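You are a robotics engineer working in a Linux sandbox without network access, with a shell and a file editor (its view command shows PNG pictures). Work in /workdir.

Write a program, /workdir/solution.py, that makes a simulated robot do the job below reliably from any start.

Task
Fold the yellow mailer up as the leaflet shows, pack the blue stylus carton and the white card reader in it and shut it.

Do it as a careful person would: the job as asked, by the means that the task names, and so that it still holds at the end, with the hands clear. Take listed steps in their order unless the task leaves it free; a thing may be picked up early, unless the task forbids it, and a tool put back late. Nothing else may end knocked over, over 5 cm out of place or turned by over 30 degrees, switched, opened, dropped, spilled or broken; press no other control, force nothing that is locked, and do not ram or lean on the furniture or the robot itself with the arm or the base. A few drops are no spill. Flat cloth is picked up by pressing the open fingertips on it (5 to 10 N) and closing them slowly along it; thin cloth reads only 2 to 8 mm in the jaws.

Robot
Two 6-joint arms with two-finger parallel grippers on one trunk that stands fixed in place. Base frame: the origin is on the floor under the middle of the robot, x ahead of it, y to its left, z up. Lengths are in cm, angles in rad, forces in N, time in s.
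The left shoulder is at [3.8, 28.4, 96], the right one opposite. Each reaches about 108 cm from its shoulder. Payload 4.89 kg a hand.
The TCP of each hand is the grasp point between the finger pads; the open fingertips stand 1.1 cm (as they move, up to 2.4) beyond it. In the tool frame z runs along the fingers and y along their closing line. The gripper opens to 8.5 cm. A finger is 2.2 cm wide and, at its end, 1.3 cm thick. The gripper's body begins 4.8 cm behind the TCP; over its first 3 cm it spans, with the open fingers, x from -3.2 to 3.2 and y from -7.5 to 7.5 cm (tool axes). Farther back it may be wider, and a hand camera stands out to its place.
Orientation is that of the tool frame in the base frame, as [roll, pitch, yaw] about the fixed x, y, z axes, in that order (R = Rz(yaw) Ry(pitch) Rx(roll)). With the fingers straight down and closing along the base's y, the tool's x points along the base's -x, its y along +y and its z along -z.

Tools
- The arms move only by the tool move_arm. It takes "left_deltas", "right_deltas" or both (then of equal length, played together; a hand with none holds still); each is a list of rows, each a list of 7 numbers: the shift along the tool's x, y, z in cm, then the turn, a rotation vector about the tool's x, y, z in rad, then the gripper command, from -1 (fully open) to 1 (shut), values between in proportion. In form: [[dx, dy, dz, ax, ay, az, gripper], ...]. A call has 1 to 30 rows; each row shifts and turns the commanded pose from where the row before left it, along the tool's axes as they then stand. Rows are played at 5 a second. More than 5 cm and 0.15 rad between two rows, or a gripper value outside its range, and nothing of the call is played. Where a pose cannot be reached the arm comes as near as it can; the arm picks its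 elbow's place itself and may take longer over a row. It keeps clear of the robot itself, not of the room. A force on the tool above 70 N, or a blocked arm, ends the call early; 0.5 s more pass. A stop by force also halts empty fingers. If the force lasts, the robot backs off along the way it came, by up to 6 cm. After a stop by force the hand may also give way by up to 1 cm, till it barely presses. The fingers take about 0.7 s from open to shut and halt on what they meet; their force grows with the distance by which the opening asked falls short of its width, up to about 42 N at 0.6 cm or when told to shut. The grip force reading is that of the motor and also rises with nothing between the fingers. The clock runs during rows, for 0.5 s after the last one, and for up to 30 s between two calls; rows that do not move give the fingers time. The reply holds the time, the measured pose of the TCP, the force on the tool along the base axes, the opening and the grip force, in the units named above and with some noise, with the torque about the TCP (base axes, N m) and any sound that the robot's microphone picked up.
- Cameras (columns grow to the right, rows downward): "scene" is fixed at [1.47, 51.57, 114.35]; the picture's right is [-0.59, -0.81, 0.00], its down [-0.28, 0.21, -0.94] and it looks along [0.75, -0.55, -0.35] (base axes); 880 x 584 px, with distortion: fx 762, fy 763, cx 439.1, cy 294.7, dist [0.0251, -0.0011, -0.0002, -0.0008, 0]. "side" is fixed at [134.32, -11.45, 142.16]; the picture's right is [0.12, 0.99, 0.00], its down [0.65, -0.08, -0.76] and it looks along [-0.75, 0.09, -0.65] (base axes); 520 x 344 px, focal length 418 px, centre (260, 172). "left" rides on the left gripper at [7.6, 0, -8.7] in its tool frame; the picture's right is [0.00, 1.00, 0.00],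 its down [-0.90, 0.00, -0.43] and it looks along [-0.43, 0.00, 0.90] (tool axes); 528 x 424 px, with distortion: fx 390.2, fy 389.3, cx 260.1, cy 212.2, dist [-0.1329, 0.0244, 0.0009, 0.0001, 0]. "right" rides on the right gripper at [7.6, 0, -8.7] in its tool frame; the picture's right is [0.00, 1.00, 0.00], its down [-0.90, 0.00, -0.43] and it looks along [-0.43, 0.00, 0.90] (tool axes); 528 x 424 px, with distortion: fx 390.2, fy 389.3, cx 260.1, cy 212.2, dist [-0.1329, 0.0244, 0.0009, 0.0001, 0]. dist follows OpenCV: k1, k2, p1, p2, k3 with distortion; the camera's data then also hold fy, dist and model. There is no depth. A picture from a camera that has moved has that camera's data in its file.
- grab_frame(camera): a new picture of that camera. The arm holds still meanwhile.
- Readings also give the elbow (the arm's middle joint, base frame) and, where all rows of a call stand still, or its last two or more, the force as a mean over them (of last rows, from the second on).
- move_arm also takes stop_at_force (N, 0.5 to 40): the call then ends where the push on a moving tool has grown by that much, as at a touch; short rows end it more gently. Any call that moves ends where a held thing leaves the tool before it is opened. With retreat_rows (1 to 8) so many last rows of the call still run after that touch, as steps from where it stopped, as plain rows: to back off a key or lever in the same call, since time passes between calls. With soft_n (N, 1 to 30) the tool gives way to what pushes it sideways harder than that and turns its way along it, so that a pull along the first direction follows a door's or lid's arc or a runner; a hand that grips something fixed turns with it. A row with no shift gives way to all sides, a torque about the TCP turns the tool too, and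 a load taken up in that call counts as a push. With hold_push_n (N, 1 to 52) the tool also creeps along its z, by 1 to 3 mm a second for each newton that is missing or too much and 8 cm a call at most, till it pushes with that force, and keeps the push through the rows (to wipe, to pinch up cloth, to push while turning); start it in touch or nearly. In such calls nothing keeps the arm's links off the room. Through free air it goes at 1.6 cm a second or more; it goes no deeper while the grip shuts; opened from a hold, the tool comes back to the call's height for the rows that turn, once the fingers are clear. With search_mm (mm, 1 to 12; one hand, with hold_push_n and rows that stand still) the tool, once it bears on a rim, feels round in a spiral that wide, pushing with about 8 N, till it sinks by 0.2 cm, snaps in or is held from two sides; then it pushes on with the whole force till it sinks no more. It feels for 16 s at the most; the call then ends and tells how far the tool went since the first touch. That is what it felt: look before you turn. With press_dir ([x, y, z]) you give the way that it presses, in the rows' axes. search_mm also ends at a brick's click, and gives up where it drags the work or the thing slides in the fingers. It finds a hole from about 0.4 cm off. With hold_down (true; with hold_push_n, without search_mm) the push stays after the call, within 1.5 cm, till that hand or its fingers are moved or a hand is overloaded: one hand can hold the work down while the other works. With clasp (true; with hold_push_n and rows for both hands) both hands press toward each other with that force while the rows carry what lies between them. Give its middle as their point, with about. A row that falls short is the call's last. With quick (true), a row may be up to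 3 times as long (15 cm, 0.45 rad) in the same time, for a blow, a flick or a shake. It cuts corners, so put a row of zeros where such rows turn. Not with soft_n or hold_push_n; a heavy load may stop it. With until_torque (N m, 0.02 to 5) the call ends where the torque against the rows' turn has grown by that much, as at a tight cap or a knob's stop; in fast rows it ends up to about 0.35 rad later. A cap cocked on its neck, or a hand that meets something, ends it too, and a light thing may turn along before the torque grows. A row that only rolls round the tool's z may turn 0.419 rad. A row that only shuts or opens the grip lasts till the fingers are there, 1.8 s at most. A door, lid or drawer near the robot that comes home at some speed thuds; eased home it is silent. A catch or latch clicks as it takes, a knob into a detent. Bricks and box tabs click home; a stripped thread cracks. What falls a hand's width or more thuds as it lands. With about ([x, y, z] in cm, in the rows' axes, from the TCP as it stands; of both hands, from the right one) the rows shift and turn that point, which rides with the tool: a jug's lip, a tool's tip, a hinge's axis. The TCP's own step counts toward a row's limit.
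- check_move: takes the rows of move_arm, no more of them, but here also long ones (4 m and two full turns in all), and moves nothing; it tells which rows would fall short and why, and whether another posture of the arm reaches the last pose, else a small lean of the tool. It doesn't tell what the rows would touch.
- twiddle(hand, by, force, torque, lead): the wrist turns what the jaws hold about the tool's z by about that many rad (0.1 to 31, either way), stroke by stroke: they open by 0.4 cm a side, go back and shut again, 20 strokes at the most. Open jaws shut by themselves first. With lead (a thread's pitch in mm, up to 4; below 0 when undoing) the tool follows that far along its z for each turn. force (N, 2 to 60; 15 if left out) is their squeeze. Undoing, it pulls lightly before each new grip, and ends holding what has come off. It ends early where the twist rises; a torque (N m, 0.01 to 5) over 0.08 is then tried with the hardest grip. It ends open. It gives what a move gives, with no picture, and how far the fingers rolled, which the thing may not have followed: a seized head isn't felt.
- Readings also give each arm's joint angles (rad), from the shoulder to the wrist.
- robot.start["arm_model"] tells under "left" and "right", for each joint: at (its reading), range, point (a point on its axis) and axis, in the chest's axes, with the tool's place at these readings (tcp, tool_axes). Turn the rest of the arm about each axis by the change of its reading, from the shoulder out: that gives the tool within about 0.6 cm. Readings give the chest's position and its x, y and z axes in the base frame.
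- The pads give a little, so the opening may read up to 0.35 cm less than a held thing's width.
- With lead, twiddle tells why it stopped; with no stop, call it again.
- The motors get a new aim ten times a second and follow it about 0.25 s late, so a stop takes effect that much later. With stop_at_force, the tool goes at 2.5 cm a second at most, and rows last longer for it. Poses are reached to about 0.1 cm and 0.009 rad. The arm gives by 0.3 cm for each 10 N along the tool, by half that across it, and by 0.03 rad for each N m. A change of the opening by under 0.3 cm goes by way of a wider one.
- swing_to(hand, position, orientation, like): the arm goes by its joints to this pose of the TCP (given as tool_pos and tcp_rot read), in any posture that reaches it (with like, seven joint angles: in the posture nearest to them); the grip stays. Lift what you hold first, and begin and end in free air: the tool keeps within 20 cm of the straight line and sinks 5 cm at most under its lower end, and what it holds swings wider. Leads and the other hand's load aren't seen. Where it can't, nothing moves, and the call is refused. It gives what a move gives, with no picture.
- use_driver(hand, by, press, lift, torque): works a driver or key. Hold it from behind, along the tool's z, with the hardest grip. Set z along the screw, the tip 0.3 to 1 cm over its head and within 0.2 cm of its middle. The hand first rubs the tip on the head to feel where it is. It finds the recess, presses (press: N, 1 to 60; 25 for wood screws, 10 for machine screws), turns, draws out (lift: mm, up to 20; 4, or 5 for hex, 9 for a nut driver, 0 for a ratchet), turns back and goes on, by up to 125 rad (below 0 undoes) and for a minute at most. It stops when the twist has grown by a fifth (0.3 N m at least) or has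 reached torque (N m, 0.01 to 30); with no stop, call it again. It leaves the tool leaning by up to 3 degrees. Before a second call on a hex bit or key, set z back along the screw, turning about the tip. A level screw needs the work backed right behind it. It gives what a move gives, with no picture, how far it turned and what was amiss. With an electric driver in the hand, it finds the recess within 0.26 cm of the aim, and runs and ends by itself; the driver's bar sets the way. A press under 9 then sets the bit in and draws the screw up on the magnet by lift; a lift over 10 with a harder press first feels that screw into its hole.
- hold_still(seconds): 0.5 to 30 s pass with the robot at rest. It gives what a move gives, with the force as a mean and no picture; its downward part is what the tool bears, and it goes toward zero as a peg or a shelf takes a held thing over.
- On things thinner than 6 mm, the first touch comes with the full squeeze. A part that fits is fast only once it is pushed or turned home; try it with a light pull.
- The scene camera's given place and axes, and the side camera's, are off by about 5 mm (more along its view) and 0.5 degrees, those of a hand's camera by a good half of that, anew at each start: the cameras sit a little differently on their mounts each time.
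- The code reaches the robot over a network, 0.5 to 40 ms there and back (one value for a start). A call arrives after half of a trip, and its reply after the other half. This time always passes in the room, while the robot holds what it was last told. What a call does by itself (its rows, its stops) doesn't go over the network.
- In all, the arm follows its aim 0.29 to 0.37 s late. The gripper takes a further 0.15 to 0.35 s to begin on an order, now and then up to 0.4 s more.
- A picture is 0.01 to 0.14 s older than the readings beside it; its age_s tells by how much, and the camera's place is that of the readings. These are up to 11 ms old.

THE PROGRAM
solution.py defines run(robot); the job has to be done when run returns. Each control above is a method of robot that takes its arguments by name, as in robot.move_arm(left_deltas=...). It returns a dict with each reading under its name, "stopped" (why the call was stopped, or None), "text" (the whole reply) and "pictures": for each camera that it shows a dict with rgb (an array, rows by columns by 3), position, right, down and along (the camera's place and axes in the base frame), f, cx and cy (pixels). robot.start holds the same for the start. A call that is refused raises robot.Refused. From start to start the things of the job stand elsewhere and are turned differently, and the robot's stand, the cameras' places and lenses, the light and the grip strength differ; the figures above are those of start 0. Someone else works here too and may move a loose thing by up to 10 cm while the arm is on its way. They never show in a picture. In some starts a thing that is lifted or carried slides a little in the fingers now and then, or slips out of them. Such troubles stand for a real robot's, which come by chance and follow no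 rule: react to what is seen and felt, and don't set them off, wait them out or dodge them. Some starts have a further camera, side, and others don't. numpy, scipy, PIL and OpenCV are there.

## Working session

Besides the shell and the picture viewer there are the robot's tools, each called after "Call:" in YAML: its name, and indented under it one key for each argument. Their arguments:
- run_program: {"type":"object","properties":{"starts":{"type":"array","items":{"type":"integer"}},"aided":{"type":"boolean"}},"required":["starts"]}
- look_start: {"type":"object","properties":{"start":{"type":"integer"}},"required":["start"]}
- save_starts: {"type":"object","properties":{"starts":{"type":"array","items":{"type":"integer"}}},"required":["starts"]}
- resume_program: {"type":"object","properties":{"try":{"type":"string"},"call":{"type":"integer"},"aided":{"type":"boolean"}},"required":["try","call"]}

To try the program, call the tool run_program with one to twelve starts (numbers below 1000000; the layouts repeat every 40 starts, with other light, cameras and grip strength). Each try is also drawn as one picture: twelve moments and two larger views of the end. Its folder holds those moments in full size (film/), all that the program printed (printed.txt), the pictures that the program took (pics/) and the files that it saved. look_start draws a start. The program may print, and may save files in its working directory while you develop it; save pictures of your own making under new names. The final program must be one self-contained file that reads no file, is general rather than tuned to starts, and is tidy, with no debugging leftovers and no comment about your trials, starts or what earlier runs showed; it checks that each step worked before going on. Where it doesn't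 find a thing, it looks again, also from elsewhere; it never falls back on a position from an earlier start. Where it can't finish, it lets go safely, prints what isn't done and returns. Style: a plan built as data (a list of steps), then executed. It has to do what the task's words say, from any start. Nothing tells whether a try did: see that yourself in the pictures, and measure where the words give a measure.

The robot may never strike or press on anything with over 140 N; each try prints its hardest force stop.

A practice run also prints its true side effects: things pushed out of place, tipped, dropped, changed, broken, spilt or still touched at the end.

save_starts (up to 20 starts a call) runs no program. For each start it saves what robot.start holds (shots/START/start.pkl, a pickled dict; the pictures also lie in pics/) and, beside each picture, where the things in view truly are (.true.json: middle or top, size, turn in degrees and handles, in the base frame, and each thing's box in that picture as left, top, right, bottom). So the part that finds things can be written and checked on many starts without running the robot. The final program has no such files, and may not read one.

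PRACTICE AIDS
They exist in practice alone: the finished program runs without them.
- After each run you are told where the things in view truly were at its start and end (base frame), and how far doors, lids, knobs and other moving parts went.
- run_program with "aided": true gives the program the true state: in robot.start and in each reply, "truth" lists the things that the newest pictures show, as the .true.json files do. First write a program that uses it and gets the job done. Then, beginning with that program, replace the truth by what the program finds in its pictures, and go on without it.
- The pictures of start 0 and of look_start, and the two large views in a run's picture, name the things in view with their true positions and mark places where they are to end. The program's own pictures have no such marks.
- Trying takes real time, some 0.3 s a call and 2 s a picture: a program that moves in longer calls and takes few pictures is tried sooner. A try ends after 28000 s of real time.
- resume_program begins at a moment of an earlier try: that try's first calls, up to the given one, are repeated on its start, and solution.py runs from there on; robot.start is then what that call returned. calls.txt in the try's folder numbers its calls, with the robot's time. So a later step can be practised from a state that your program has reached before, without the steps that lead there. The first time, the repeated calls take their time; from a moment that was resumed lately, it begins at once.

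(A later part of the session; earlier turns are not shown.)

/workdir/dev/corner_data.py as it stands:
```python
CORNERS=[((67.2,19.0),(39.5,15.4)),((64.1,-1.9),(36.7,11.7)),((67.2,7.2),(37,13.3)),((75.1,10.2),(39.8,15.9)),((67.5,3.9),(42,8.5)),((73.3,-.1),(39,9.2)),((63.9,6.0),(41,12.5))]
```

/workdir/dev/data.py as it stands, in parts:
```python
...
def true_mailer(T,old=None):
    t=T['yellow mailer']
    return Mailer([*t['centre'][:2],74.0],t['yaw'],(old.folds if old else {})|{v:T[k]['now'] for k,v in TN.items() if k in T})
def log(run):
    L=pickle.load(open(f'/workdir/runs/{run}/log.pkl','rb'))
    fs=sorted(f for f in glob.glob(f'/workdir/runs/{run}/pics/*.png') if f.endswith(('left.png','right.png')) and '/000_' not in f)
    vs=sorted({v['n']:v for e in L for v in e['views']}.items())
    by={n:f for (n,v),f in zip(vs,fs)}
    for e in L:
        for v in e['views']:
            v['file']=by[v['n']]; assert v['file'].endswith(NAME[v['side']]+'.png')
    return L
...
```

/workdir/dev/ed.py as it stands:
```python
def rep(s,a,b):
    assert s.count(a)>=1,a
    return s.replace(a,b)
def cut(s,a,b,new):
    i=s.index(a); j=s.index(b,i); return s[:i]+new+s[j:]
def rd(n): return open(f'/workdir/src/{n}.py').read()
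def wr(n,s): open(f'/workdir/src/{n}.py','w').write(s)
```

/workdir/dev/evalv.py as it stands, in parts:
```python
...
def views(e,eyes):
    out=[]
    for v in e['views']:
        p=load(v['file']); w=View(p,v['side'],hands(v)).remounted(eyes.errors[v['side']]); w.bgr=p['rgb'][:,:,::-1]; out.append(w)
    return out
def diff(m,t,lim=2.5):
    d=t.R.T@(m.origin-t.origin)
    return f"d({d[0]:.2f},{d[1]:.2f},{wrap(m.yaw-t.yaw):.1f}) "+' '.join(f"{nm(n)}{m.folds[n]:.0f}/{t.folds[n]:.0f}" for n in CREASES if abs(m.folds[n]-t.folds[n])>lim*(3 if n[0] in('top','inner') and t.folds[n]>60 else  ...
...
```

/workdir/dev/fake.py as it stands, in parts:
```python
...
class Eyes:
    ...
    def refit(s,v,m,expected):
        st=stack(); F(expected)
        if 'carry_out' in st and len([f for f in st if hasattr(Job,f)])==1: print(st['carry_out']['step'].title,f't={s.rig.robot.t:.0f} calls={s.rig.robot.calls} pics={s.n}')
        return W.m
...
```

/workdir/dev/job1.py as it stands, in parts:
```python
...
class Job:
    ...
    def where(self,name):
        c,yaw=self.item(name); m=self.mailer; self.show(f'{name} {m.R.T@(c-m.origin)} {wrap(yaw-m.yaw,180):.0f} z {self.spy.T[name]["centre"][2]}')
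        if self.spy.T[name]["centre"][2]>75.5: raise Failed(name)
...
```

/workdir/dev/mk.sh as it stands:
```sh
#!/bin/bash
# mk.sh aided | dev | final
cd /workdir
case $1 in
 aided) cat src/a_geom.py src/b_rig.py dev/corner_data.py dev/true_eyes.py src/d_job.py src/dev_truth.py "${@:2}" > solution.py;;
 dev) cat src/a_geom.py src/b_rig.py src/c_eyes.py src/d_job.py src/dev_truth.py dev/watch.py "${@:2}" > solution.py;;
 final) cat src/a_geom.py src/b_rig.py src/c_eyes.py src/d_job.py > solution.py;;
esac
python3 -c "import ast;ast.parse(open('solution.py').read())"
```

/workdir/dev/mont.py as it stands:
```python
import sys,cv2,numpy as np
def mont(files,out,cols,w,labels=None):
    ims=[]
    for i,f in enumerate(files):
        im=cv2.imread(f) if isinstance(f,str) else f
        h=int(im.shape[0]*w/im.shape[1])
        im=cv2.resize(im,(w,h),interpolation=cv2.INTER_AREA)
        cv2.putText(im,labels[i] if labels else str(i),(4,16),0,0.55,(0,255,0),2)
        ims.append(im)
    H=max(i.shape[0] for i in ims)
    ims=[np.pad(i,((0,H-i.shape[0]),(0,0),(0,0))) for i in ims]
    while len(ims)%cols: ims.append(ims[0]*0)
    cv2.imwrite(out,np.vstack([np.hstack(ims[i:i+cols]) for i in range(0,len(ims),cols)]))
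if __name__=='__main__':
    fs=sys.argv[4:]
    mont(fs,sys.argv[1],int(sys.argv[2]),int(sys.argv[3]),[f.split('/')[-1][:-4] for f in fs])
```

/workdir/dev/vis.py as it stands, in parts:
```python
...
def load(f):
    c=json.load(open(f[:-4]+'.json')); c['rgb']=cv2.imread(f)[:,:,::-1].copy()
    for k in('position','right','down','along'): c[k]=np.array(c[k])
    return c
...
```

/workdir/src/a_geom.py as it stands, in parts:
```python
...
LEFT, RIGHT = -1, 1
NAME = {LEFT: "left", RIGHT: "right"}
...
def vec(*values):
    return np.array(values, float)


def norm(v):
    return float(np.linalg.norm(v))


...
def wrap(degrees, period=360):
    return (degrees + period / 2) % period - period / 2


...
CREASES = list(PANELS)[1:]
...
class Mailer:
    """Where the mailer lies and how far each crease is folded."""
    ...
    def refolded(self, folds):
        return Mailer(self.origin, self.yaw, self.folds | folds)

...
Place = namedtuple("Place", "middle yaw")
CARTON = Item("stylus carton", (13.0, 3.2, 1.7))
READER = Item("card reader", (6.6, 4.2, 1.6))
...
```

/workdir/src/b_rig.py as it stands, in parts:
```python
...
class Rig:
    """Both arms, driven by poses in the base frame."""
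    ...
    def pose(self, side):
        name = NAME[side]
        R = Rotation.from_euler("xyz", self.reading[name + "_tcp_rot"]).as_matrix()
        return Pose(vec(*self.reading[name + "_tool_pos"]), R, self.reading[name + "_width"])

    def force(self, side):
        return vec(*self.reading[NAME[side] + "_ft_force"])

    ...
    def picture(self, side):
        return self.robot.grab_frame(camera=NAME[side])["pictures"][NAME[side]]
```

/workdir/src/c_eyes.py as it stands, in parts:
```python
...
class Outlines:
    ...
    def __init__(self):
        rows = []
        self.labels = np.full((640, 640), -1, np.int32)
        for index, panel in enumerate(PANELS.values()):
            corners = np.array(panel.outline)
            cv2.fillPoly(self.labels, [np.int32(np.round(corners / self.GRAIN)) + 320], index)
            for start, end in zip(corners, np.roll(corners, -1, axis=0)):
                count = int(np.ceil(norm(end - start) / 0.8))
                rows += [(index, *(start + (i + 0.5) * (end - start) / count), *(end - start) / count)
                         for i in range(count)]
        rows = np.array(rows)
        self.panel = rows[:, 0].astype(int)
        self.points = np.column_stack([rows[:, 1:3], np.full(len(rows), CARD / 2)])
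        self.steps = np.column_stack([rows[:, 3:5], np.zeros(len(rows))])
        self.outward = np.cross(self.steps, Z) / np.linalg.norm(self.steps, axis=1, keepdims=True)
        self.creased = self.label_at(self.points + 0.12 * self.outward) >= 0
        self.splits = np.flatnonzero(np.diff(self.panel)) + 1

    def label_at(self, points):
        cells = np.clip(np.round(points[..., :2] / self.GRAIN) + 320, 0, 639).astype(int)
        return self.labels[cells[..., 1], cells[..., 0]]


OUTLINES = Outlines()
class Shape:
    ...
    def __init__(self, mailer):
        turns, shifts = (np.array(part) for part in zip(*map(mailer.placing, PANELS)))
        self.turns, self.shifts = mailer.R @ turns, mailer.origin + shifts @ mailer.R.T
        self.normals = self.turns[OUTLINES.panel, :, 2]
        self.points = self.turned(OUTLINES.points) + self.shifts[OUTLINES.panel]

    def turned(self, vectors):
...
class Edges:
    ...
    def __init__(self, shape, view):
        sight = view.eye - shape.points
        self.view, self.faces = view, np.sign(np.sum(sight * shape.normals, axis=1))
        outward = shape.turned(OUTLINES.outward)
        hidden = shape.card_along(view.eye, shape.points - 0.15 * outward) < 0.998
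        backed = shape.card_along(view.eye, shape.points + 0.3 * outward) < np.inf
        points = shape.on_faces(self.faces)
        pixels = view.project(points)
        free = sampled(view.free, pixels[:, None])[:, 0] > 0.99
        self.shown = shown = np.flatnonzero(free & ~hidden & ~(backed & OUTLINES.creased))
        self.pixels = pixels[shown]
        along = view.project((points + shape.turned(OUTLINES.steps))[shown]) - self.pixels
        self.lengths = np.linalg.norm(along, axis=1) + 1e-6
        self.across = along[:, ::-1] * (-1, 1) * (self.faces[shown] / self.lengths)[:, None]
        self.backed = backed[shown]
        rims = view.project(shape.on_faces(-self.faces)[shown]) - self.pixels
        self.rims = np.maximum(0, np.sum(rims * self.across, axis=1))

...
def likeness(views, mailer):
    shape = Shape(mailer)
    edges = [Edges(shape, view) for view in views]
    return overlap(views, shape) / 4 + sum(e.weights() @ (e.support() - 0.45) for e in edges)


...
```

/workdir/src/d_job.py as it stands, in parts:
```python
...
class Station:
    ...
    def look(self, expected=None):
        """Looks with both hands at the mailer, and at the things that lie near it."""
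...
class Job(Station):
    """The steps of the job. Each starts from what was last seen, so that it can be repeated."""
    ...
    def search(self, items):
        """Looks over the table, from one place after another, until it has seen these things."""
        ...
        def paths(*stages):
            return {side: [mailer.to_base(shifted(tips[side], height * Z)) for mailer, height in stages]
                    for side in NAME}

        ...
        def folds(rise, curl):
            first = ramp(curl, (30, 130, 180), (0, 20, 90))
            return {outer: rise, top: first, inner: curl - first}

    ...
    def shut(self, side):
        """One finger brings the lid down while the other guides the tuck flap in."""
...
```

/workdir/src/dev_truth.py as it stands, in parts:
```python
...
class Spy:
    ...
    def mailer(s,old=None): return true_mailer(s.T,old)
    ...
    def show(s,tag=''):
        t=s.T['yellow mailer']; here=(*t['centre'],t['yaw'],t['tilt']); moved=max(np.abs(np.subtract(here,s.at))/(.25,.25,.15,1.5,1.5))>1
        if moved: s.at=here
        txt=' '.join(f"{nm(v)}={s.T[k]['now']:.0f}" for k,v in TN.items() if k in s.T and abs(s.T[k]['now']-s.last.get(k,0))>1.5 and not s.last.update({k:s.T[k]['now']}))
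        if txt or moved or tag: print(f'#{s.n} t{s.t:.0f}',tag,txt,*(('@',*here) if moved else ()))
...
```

View /workdir/pics/m1.png

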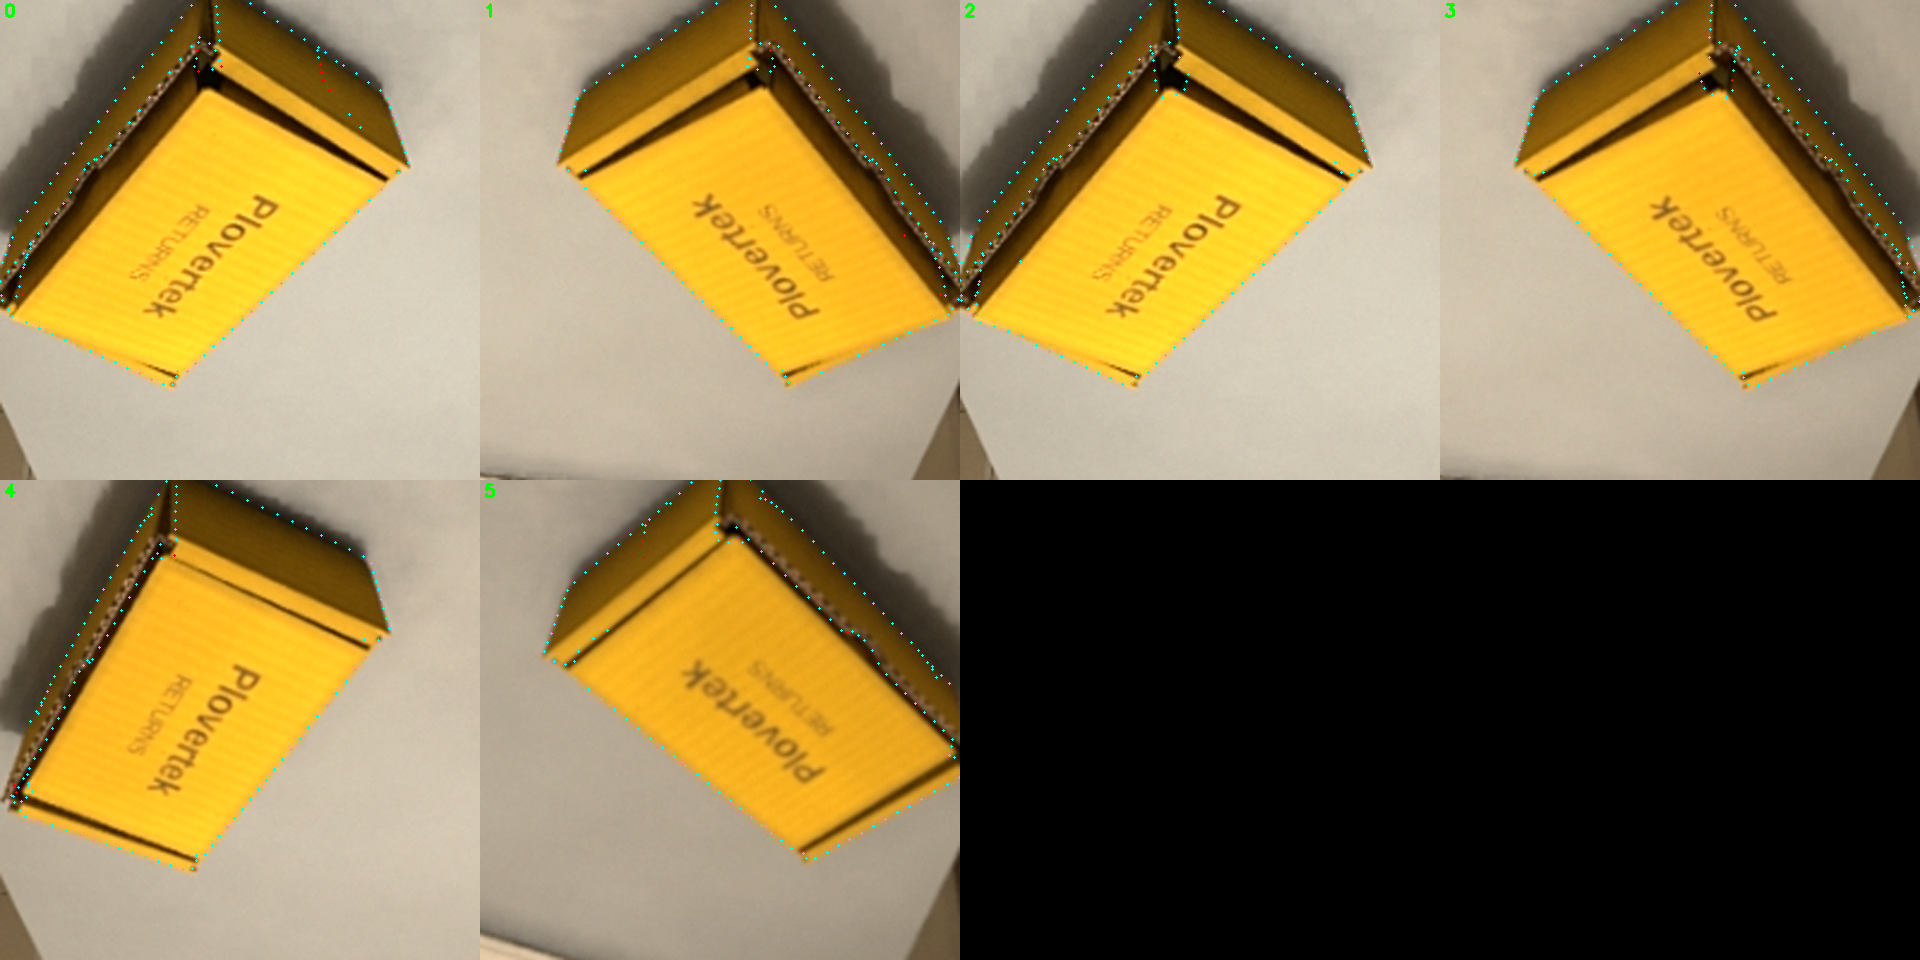

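```bash
cd /workdir/dev; python3 - <<'EOF'
from ed import *
s=rd('c_eyes')
s=rep(s,'''        self.creased = self.label_at(self.points + 0.12 * self.outward) >= 0
''','''        neighbour = self.label_at(self.points + 0.12 * self.outward)
        self.crease = np.where(neighbour < 0, -1, np.maximum(neighbour, self.panel) - 1)
''')
s=rep(s,'''        self.normals = self.turns[OUTLINES.panel, :, 2]
''','''        self.normals = self.turns[OUTLINES.panel, :, 2]
        self.bends = np.array([mailer.folds[name] for name in CREASES])[OUTLINES.crease]
''')
s=rep(s,'''        self.shown = shown = np.flatnonzero(free & ~hidden & ~(backed & OUTLINES.creased))
''','''        sharp = (OUTLINES.crease < 0) | ((self.faces < 0) & (shape.bends > 40))
        self.shown = shown = np.flatnonzero(free & ~hidden & (sharp | ~backed))
''')
wr('c_eyes',s)
EOF
cat > res.py <<'EOF'


def resumed(robot,trace=0):
    spy=robot; job=Job(spy); spy.grab_frame(camera='scene'); job.eyes.errors={k:np.array(v) for k,v in RES['errors'].items()}
    for k in NAME: job.rig.picture(k)
    job.mailer=Mailer(*RES['mailer']); job.bench=Mailer((*RES['bench'],job.mailer.origin[2]),-90); job.corner=vec(*RES['corner']); job.eyes.calibrated=any(job.eyes.errors[1])
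    job.places={i:Place(vec(*RES['T'][n]['centre'][:2],RES['T'][n]['foot_top_z'][1]),RES['T'][n]['yaw']) for i,n in((CARTON,'blue stylus carton'),(READER,'white card reader'))}
    spy.T=RES['T']|spy.T
    for i,p in job.places.items():
        if norm(p.middle-job.mailer.origin)<6: job.stowed[i]=Place(job.mailer.R.T@(p.middle-job.mailer.origin),wrap(p.yaw-job.mailer.yaw,180))
    spy.show('resumed')
    def note(tag):
        spy.grab_frame(camera='scene'); spy.show(f' {tag} F'+' '.join(str(np.round(job.mailer.R.T@job.rig.force(k))) for k in NAME)+f' w{job.rig.pose(RIGHT).width:.1f}')
    job.note=note
    if trace:
        plain=Rig.play
        def play(s,paths,speed,**o):
            n=len(next(iter(paths.values())))
            if n<=max(trace,4) or 'hold_push_n' in o or speed>2: return plain(s,paths,speed,**o)
            for i in range(0,n,trace):
                r=plain(s,{k:p[i:i+trace] for k,p in paths.items()},speed,**o); note(f's{i}')
                if r: return r
        Rig.play=play
    return job,spy
EOF
cat > mkres.py <<'EOF'
"""mkres.py RUN N: state at spy call N -> dev/res_data.py; prints the try's call number"""
from data import *
import re
run,N=sys.argv[1],int(sys.argv[2]); L=pickle.load(open(f'/workdir/runs/{run}/log.pkl','rb'))
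es=[e for e in L if e['kind']=='refit']; e=[e for e in es if e['n']<=N][-1]; nx=[x for x in es if x['n']>N]
m=true_mailer(e['T']); mm=(list(map(float,m.origin)),m.yaw,m.folds)
c=[float(x) for x in re.search(r'corner \[(.*)\]',open(f'/workdir/runs/{run}/printed.txt').read())[1].split()]
T={k:v for k,v in e['T'].items()}
open('/workdir/dev/res_data.py','w').write('\nRES='+repr(dict(errors={k:list(map(float,v)) for k,v in e['errors'].items()},mailer=mm,corner=c,bench=[min(62,c[0]+19.5),c[1]+.5],T=T))+'\n')
print('state from',e['n'],e['t'])
EOF
python3 mkres.py 038_start43 348; cat > r.py <<'EOF'
def _run(robot):
    job,spy=resumed(robot,3)
    job.look({})
    job.shut(RIGHT); job.note('done')
    spy.hold_still(seconds=20); job.note('20s')
EOF
cd ..; dev/mk.sh dev dev/res_data.py dev/res.py dev/r.py; sed -n 346,349p runs/038_start43/calls.txt; python3 - <<'EOF'
import sys; sys.path.insert(0,'/workdir/dev')
from evalv import *
for run in('038_start43','038_start41','038_start42'):
    L=log(run); e=[e for e in L if e['kind']=='refit'][-1]; eyes=Eyes(None); eyes.errors=e['errors']; eyes.calibrated=True
    vs=views(e,eyes); t=true_mailer(e['T']); m0=Mailer(*e['before']); m=eyes.refit(vs,m0,e['expected']); print(diff(m,t,1),[round(likeness(vs,m.refolded({'lid':a}))) for a in range(74,102,2)])
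EOF
```

```text
state from 348 851.8
346 851.8 s move_arm
347 851.8 s grab_frame
348 851.8 s grab_frame
349 857.4 s move_arm
d(-0.03,0.16,-0.0) back92/91 tuck116/95 beL84/90 outerL91/90 innerL93/98 feR92/89 beR109/89 topR84/87 innerR96/92 [7841, 7971, 8074, 8062, 8031, 8009, 7927, 7932, 7938, 7932, 7920, 7917, 7913, 7906]
d(-0.05,0.05,-0.1) front88/84 tuck85/88 feL91/89 innerL93/96 wingL90/89 feR84/89 beR107/89 topR86/90 innerR96/89 [7409, 7468, 7536, 7708, 7798, 7931, 8016, 8017, 8038, 8018, 8010, 7989, 7966, 7956]
d(-0.21,0.13,-0.2) front88/84 back92/91 feL91/89 outerL91/90 innerL90/101 wingL91/90 feR93/89 innerR97/90 [7579, 7637, 7809, 7881, 7960, 8076, 8166, 8141, 8141, 8127, 8112, 8089, 8065, 8048]
```

Call:
resume_program:
  try: "038_start43"
  call: 348
  aided: true

```text
start 43: the program crashed; ended at 866 s after 9 calls; force stops 0; side effects: none; picture: runs/039_start43/film.png
truly, at the start (base frame, cm): yellow mailer middle [67.2, 19.0, 74.1], turned -148.0 degrees; blue stylus carton middle [94.3, 2.3, 74.8], turned -19.0 degrees; yellow mailer inside top [67.4, 18.6, 74.3], turned -148.0 degrees; white card reader middle [89.8, -6.5, 74.8], turned 111.0 degrees; yellow mailer front wall middle [62.9, 25.8, 74.1], turned to 0.0 degrees (shut 90.0, open 0.0); yellow mailer right lid wing middle [67.2, 0.2, 74.1], turned to 0.0 degrees (shut 90.0, open 0.0); yellow mailer left front ear middle [72.1, 31.3, 74.1], turned to -0.0 degrees (shut 90.0, open 0.0); yellow mailer right back ear middle [62.2, 6.6, 74.1], turned to 0.0 degrees (shut 90.0, open 0.0); yellow mailer right front ear middle [53.9, 20.1, 74.1], turned to -0.0 degrees (shut 90.0, open 0.0); yellow mailer right inner wall middle [51.7, 9.4, 74.1], turned to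 -0.0 degrees (shut 90.0, open 0.0); yellow mailer right wall top middle [54.4, 11.1, 74.1], turned to -0.0 degrees (shut 90.0, open 0.0); yellow mailer left outer wall middle [77.2, 25.1, 74.1], turned to -0.0 degrees (shut 90.0, open 0.0); yellow mailer right outer wall middle [57.2, 12.8, 74.1], turned to -0.0 degrees (shut 90.0, open 0.0); yellow mailer tuck flap middle [79.5, -1.0, 74.1], turned to -0.0 degrees (shut 90.0, open 0.0); yellow mailer left wall top middle [79.9, 26.8, 74.1], turned to -0.0 degrees (shut 90.0, open 0.0); yellow mailer lid middle [75.5, 5.4, 74.1], turned to -0.0 degrees (shut 90.0, open 0.0)
truly, at the end (base frame, cm): yellow mailer middle [57.1, 9.4, 74.3], turned -40.0 degrees; blue stylus carton middle [94.3, 2.3, 74.8], turned -19.0 degrees; yellow mailer inside top [57.3, 9.7, 74.4], turned -40.0 degrees; white card reader middle [89.8, -6.5, 74.8], turned 111.0 degrees; yellow mailer tuck flap middle [62.8, 16.6, 91.9], turned to 24.6 degrees (shut 90.0, open 0.0); yellow mailer left lid wing middle [54.7, 22.1, 84.5], turned to -1.0 degrees (shut 90.0, open 0.0); yellow mailer right lid wing middle [69.6, 9.3, 84.9], turned to 6.8 degrees (shut 90.0, open 0.0); yellow mailer lid middle [62.2, 15.8, 84.6], turned to 0.2 degrees (shut 90.0, open 0.0); yellow mailer right front ear middle [61.5, 1.0, 77.6], turned to 80.7 degrees (shut 90.0, open 0.0); yellow mailer right back ear middle [66.4, 6.6, 77.7], turned to 77.0 degrees (shut 90.0, open 0.0); yellow mailer front wall middle [53.3, 5.0, 77.1], turned to 77.4 degrees (shut 90.0, open 0.0); yellow mailer back wall middle [60.9, 14.0, 77.1], turned to 73.5 degrees (shut 90.0, open 0.0); yellow mailer left back ear middle [52.3, 18.5, 77.4], turned to 65.9 degrees (shut 90.0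, open 0.0); yellow mailer left front ear middle [47.9, 12.3, 77.3], turned to 79.0 degrees (shut 90.0, open 0.0); yellow mailer right outer wall middle [66.1, 1.9, 74.3], turned to -3.1 degrees (shut 90.0, open 0.0); yellow mailer left inner wall middle [44.9, 19.5, 77.1], turned to 72.4 degrees (shut 90.0, open 0.0)
truly, parts that move: yellow mailer front wall turns from 90 (shut) to 0 (open) degrees: 0 at the start, 0 to 158.2 on the way, 77.4 at the end; yellow mailer right lid wing turns from 90 (shut) to 0 (open) degrees: 0 at the start, -1.1 to 22.2 on the way, 6.8 at the end; yellow mailer left front ear turns from 90 (shut) to 0 (open) degrees: -0 at the start, -68.5 to 157.1 on the way, 79 at the end; yellow mailer right back ear turns from 90 (shut) to 0 (open) degrees: 0 at the start, -23 to 148.4 on the way, 77 at the end; yellow mailer right front ear turns from 90 (shut) to 0 (open) degrees: -0 at the start, -68.5 to 151.7 on the way, 80.7 at the end; yellow mailer right inner wall turns from 90 (shut) to 0 (open) degrees: -0 at the start, -0 to 2.3 on the way, 1.1 at the end; yellow mailer right wall top turns from 90 (shut) to 0 (open) degrees: -0 at the start, -1.8 to 5 on the way, 1.1 at the end; yellow mailer left outer wall turns from 90 (shut) to 0 (open) degrees: -0 at the start, -17.9 to 90.5 on the way, 1.3 at the end
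#3 t860 resumed front=77 back=74 tuck=25 feL=79 beL=66 topL=81 innerL=72 feR=81 beR=77 outerR=90 topR=87 innerR=92 wingR=7 @ 57.1 9.4 74.3 -40.0 1
#6 t861  topL=7
   LOST 2 6
#9 t866  outerR=-3
   LOST 2 9
Traceback (most recent call last):
  File "solution.py", line 1716, in run
    def run(robot): _run(Spy(robot))
                    ~~~~^^^^^^^^^^^^
  File "solution.py", line 1792, in _run
    job.look({})
    ~~~~~~~~^^^^
  File "solution.py", line 871, in look
    raise Failed("the mailer is not to be seen")
<run_path>.Failed: the mailer is not to be seen
```

```bash
cd /workdir && ls && wc -l src/*.py && cat dev/mk.sh
```

```text
dev
pics
runs
shots
solution.py
src
start0
  258 src/a_geom.py
  109 src/b_rig.py
  423 src/c_eyes.py
  884 src/d_job.py
   42 src/dev_truth.py
 1716 total
#!/bin/bash
# mk.sh aided | dev | final
cd /workdir
case $1 in
 aided) cat src/a_geom.py src/b_rig.py dev/corner_data.py dev/true_eyes.py src/d_job.py src/dev_truth.py "${@:2}" > solution.py;;
 dev) cat src/a_geom.py src/b_rig.py src/c_eyes.py src/d_job.py src/dev_truth.py dev/watch.py "${@:2}" > solution.py;;
 final) cat src/a_geom.py src/b_rig.py src/c_eyes.py src/d_job.py > solution.py;;
esac
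python3 -c "import ast;ast.parse(open('solution.py').read())"
```

```bash
cd /workdir && cat src/a_geom.py src/b_rig.py
```

```text
"""Fold a roll-end mailer, pack a stylus carton and a card reader in it, and shut it.

The mailer's frame: u across it (to its right), v from the front wall toward the lid, z up
from the table. Lengths are in cm, and angles in degrees unless they go to the robot.
"""
import copy
import functools
import heapq
import itertools
import re
from collections import namedtuple

import cv2
import numpy as np
from scipy.spatial import cKDTree
from scipy.spatial.transform import Rotation

X, Y, Z = np.eye(3)
LEFT, RIGHT = -1, 1
NAME = {LEFT: "left", RIGHT: "right"}


class Failed(Exception):
    """A step cannot be brought to a good end."""


# ---------------------------------------------------------------- geometry

def vec(*values):
    return np.array(values, float)


def norm(v):
    return float(np.linalg.norm(v))


def unit(v):
    return np.asarray(v, float) / norm(v)


def sin(degrees):
    return np.sin(np.radians(degrees))


def cos(degrees):
    return np.cos(np.radians(degrees))


def wrap(degrees, period=360):
    return (degrees + period / 2) % period - period / 2


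def span(start, end, step):
    """Evenly spaced values from start to end, at most step apart."""
    return np.linspace(start, end, max(2, int(np.ceil(abs(end - start) / step)) + 1))


def ramp(x, xs, ys):
    return float(np.interp(x, xs, ys))


def turn(axis, degrees):
    x, y, z = axis
    cross = np.array([[0, -z, y], [z, 0, -x], [-y, x, 0]])
    return np.eye(3) + sin(degrees) * cross + (1 - cos(degrees)) * cross @ cross


def rotvec(matrix):
    return Rotation.from_matrix(matrix).as_rotvec()


def filled(outline):
    """Points about a centimetre apart all over a polygon."""
    outline = np.array(outline, np.float32)
    (left, low), (right, high) = outline.min(axis=0), outline.max(axis=0)
    return np.array([(u, v) for u in span(left, right, 1) for v in span(low, high, 1)
                     if cv2.pointPolygonTest(outline, (float(u), float(v)), True) > -0.3])


# ---------------------------------------------------------------- the gripper

OPEN = 8.5
PAD_WIDTH, PAD_THICK = 2.2, 0.75
UPRIGHT = np.column_stack([-Y, -X, -Z])
CAMERA_PLACE, CAMERA_AXIS = vec(7.6, 0, -8.7), vec(-0.43, 0, 0.90)
Pose = namedtuple("Pose", "p R width")


def tip_reach(width):
    """How far the fingertips stand beyond the TCP at this opening."""
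    return 1.13 + 0.93 * (np.sqrt(5.7 ** 2 - (width / 2 - 0.5) ** 2) - 4.293)


def lean(out=0.0, back=0.0, twist=0.0, side=RIGHT):
    """A tool orientation in the mailer's frame.

    With all at zero the fingers point down and close along u, with the camera to the front.
    The wrist leans out to the given side and back toward the lid; a twist of 90 brings the
    camera round to that side.
    """
    tilt = Rotation.from_rotvec([-back, side * out, 0], degrees=True).as_matrix()
    return tilt @ turn(Z, side * twist) @ UPRIGHT


def tips_at(point, R, width=0.0):
    """The pose with the middle between the fingertips at point."""
    return Pose(np.asarray(point, float) - R[:, 2] * tip_reach(width), R, width)


def tip_extent(R, normal):
    """How far the shut fingertips stand out from their middle, against normal."""
    x, y, z = R.T @ normal
    return abs(x) * PAD_WIDTH / 2 + max(abs(y) * PAD_THICK, abs(y) * 1.3 + z * 0.7)


def tips_on(point, normal, R):
    """The pose in which the shut fingertips just touch a plane at point."""
    return tips_at(point + normal * tip_extent(R, normal), R)


def viewing(point, R, distance):
    """The pose in which the hand's camera looks at point, with the fingers out of its way."""
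    return Pose(point - R @ (distance * CAMERA_AXIS + CAMERA_PLACE), R, OPEN)


def shifted(pose, by):
    return pose._replace(p=pose.p + by)


def opened(pose, width):
    return pose._replace(width=width)


def drawn_back(pose, by):
    return shifted(pose, -by * pose.R[:, 2])


# ---------------------------------------------------------------- the mailer

CARD = 0.28
Panel = namedtuple("Panel", "parent pivot out length outline")


def mirrored(half):
    return half + [(-u, v) for u, v in reversed(half)]


def blank_panels():
    """Each panel as it lies flat: a point of its crease, the way out from there, its outline."""
    notch = [(1.2 * cos(a), -10.85 + 1.2 * sin(a)) for a in (70, 35, 0)]
    round_end = [(5.0 + 2.2 * cos(a), 23.9 + 2.2 * sin(a)) for a in (0, 22, 45, 68, 90)]
    panels = {
        "base": Panel(None, (0, 0), (0, 1), 0, mirrored([(8.83, -5.15), (8.83, 5.15)])),
        "front": Panel("base", (0, -5.15), (0, -1), 5.7,
                       mirrored(notch + [(8.5, -10.85), (8.5, -5.15)])),
        "back": Panel("base", (0, 5.15), (0, 1), 5.8, mirrored([(8.5, 5.15), (8.5, 10.95)])),
        "lid": Panel("back", (0, 10.95), (0, 1), 9.97, mirrored([(7.72, 10.95), (7.72, 20.92)])),
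        "tuck": Panel("lid", (0, 20.92), (0, 1), 5.18, mirrored([(7.2, 20.92)] + round_end)),
    }
    ear = [(8.5, 5.42), (12.85, 5.42), (13.15, 5.72), (13.15, 9.1), (10.8, 10.55), (8.5, 10.7)]
    sides = {
        "front ear": ("front", (8.5, -5.15), 4.65, [(u, -v) for u, v in reversed(ear)]),
        "back ear": ("back", (8.5, 5.15), 4.65, ear),
        "outer": ("base", (8.83, 0), 5.8, [(8.83, -5.2), (14.63, -5.2), (14.63, 5.2), (8.83, 5.2)]),
        "top": ("outer", (14.63, 0), 0.69,
                [(14.63, -4.85), (15.32, -4.85), (15.32, 4.85), (14.63, 4.85)]),
        "inner": ("top", (15.32, 0), 5.48,
                  [(15.32, -4.85), (20.8, -4.5), (20.8, 4.5), (15.32, 4.85)]),
        "wing": ("lid", (7.72, 10.95), 4.78,
                 [(7.72, 11.25), (8.9, 11.6), (10.1, 12.45), (11.3, 13.75), (12.5, 15.5),
                  (12.5, 18.6), (7.72, 20.25)]),
    }
    for side in NAME:
        for name, (parent, (u0, v0), length, outline) in sides.items():
            parent = parent if parent in ("base", "front", "back", "lid") else (parent, side)
            outline = [(side * u, v) for u, v in outline][::side]
            panels[name, side] = Panel(parent, (side * u0, v0), (side, 0), length, outline)
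    return panels


PANELS = blank_panels()
CREASES = list(PANELS)[1:]
PANEL_POINTS = {name: filled(panel.outline) for name, panel in PANELS.items()}


@functools.lru_cache(maxsize=512)
def folding(name, angle):
    """The turn and the shift of a panel about its own crease."""
    panel = PANELS[name]
    pivot = vec(*panel.pivot, CARD / 2)
    fold = turn((panel.out[1], -panel.out[0], 0), angle)
    return fold, pivot - fold @ pivot


class Mailer:
    """Where the mailer lies and how far each crease is folded."""

    def __init__(self, origin, yaw, folds=None):
        self.origin, self.yaw = np.array(origin, float), float(yaw)
        self.R = turn(Z, self.yaw)
        self.folds = dict.fromkeys(CREASES, 0.0) | (folds or {})
        self.placings = {"base": (np.eye(3), np.zeros(3))}

    def refolded(self, folds):
        return Mailer(self.origin, self.yaw, self.folds | folds)

    def to_base(self, pose):
        return Pose(self.origin + self.R @ pose.p, self.R @ pose.R, pose.width)

    def to_own(self, pose):
        return Pose(self.R.T @ (pose.p - self.origin), self.R.T @ pose.R, pose.width)

    def moved(self, dx, dy, dyaw):
        return Mailer(self.origin + (dx, dy, 0), self.yaw + dyaw, self.folds)

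    def placing(self, name):
        """The turn and the shift that take a panel from where it lies flat to where it is."""
        if name not in self.placings:
            R, t = self.placing(PANELS[name].parent)
            fold, shift = folding(name, self.folds[name])
            self.placings[name] = R @ fold, t + R @ shift
        return self.placings[name]

    def spot(self, name, radius, along=0.0):
        """A point on a panel's outer face, radius from its crease, and the normal there."""
        panel = PANELS[name]
        out = vec(*panel.out, 0)
        R, t = self.placing(name)
        flat = vec(*panel.pivot, 0) + radius * out + along * np.abs(out[[1, 0, 2]])
        return R @ flat + t, -R[:, 2]

    def edge(self, name, along):
        """A point of a panel's free edge and the way out along the panel."""
        point = self.spot(name, PANELS[name].length, along)[0]
        return point, unit(point - self.spot(name, 0, along)[0])

    def footprint(self):
        """Points all over the ground under the mailer, in the base frame."""
        points = []
        for name in PANELS:
            R, t = self.placing(name)
            points.append(PANEL_POINTS[name] @ R[:, :2].T + t)
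        return (self.origin + np.vstack(points) @ self.R.T)[:, :2]


# ---------------------------------------------------------------- the things to pack

Item = namedtuple("Item", "name size")
Place = namedtuple("Place", "middle yaw")
CARTON = Item("stylus carton", (13.0, 3.2, 1.7))
READER = Item("card reader", (6.6, 4.2, 1.6))
ITEMS = (CARTON, READER)


def footprint(item, place):
    length, width, _ = item.size
    points = filled(mirrored([(length / 2, -width / 2), (length / 2, width / 2)]))
    return place.middle[:2] + points @ turn(Z, place.yaw)[:2, :2].T


# ---------------------------------------------------------------- moving the arms

FAST, BRISK, SLOW, CREEP = 4.5, 1.5, 0.7, 0.2  # cm a row
ROWS_A_CALL = 30


def between(a, b, share):
    """The pose part of the way from a to b, with the fingertips on a straight line."""
    R = a.R @ Rotation.from_rotvec(share * rotvec(a.R.T @ b.R)).as_matrix()
    tip = (1 - share) * (a.p + 2 * a.R[:, 2]) + share * (b.p + 2 * b.R[:, 2])
    return Pose(tip - 2 * R[:, 2], R, (1 - share) * a.width + share * b.width)


class Rig:
    """Both arms, driven by poses in the base frame."""

    def __init__(self, robot):
        self.robot = robot
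        self.reading = robot.start
        self.aim = {side: self.pose(side) for side in NAME}
        self.taken_at = None  # while the right hand carries a thing, the pose in which it took it

    def pose(self, side):
        name = NAME[side]
        R = Rotation.from_euler("xyz", self.reading[name + "_tcp_rot"]).as_matrix()
        return Pose(vec(*self.reading[name + "_tool_pos"]), R, self.reading[name + "_width"])

    def force(self, side):
        return vec(*self.reading[NAME[side] + "_ft_force"])

    def heard(self, sound):
        return re.search(f"heard.*{sound}", self.reading["text"]) is not None

    def adopt(self, side):
        """Takes the measured pose of a hand that nothing loads as its commanded pose."""
        self.aim[side] = opened(self.pose(side), self.aim[side].width)

    def row_to(self, side, pose):
        aim = self.aim[side]
        self.aim[side] = pose
        grip = float(np.clip(1 - 2 * pose.width / OPEN, -1, 1))
        return [*(aim.R.T @ (pose.p - aim.p)).tolist(), *rotvec(aim.R.T @ pose.R).tolist(), grip]

    def subdivide(self, paths, speed):
        """Cuts the hands' paths into steps that are short enough for a row."""
        swing = min(0.14, 0.04 + 0.05 * speed)
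        at, steps = dict(self.aim), []
        for goals in zip(*paths.values()):
            goals = dict(zip(paths, goals))
            rows = max(max(norm(goal.p - at[side].p) / speed,
                           norm(rotvec(at[side].R.T @ goal.R)) / swing)
                       for side, goal in goals.items())
            count = max(1, int(np.ceil(rows)))
            steps += [{side: between(at[side], goals[side], (i + 1) / count) for side in paths}
                      for i in range(count)]
            at |= goals
        return steps

    def play(self, paths, speed, **options):
        """Moves along lists of poses, one for each hand; gives why it stopped, or None.

        A stop only because card has left the fingers does not end the move.
        """
        steps, slips = self.subdivide(paths, speed), 0
        while steps:
            now, steps = steps[:ROWS_A_CALL], steps[ROWS_A_CALL:]
            rows = {NAME[side] + "_deltas": [self.row_to(side, step[side]) for step in now]
                    for side in paths}
            self.reading = self.robot.move_arm(**rows, **options)
            stopped = self.reading["stopped"]
            if not stopped:
                continue
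            row = re.search(r"stopped in row (\d+)", self.reading["text"])
            steps = now[int(np.clip(int(row[1]) if row else 1, 1, len(now))) - 1:] + steps
            for side in paths:
                self.aim[side] = opened(self.pose(side), steps[0][side].width)
            slips += 1
            if "left the tool" not in stopped or slips > 4 or self.taken_at:
                return stopped
            steps = self.subdivide({side: [step[side] for step in steps] for side in paths}, speed)
        return None

    def travel(self, paths, speed=FAST):
        """Moves through free air and comes to rest at the end of the paths."""
        for _ in range(2):
            stopped = self.play({side: path + path[-1:] * 2 for side, path in paths.items()}, speed)
            if stopped:
                raise Failed(stopped)
            for side in paths:
                self.adopt(side)
            if all(norm(self.aim[side].p - path[-1].p) < 0.6 for side, path in paths.items()):
                return
            paths = {side: path[-1:] for side, path in paths.items()}
        raise Failed("a hand cannot get to its goal")

    def feel(self, paths, force, speed=SLOW):
        """Moves until a hand meets this force; tells whether one did."""
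        return self.play(paths, speed, stop_at_force=force) is not None

    def push_down(self, side, force, width=None, rows=4, **options):
        """Builds up a downward push where the hand stands."""
        aim = self.aim[side] if width is None else opened(self.aim[side], width)
        self.play({side: [aim] * rows}, CREEP, hold_push_n=force,
                  press_dir=(aim.R.T @ -Z).tolist(), **options)

    def picture(self, side):
        return self.robot.grab_frame(camera=NAME[side])["pictures"][NAME[side]]
```

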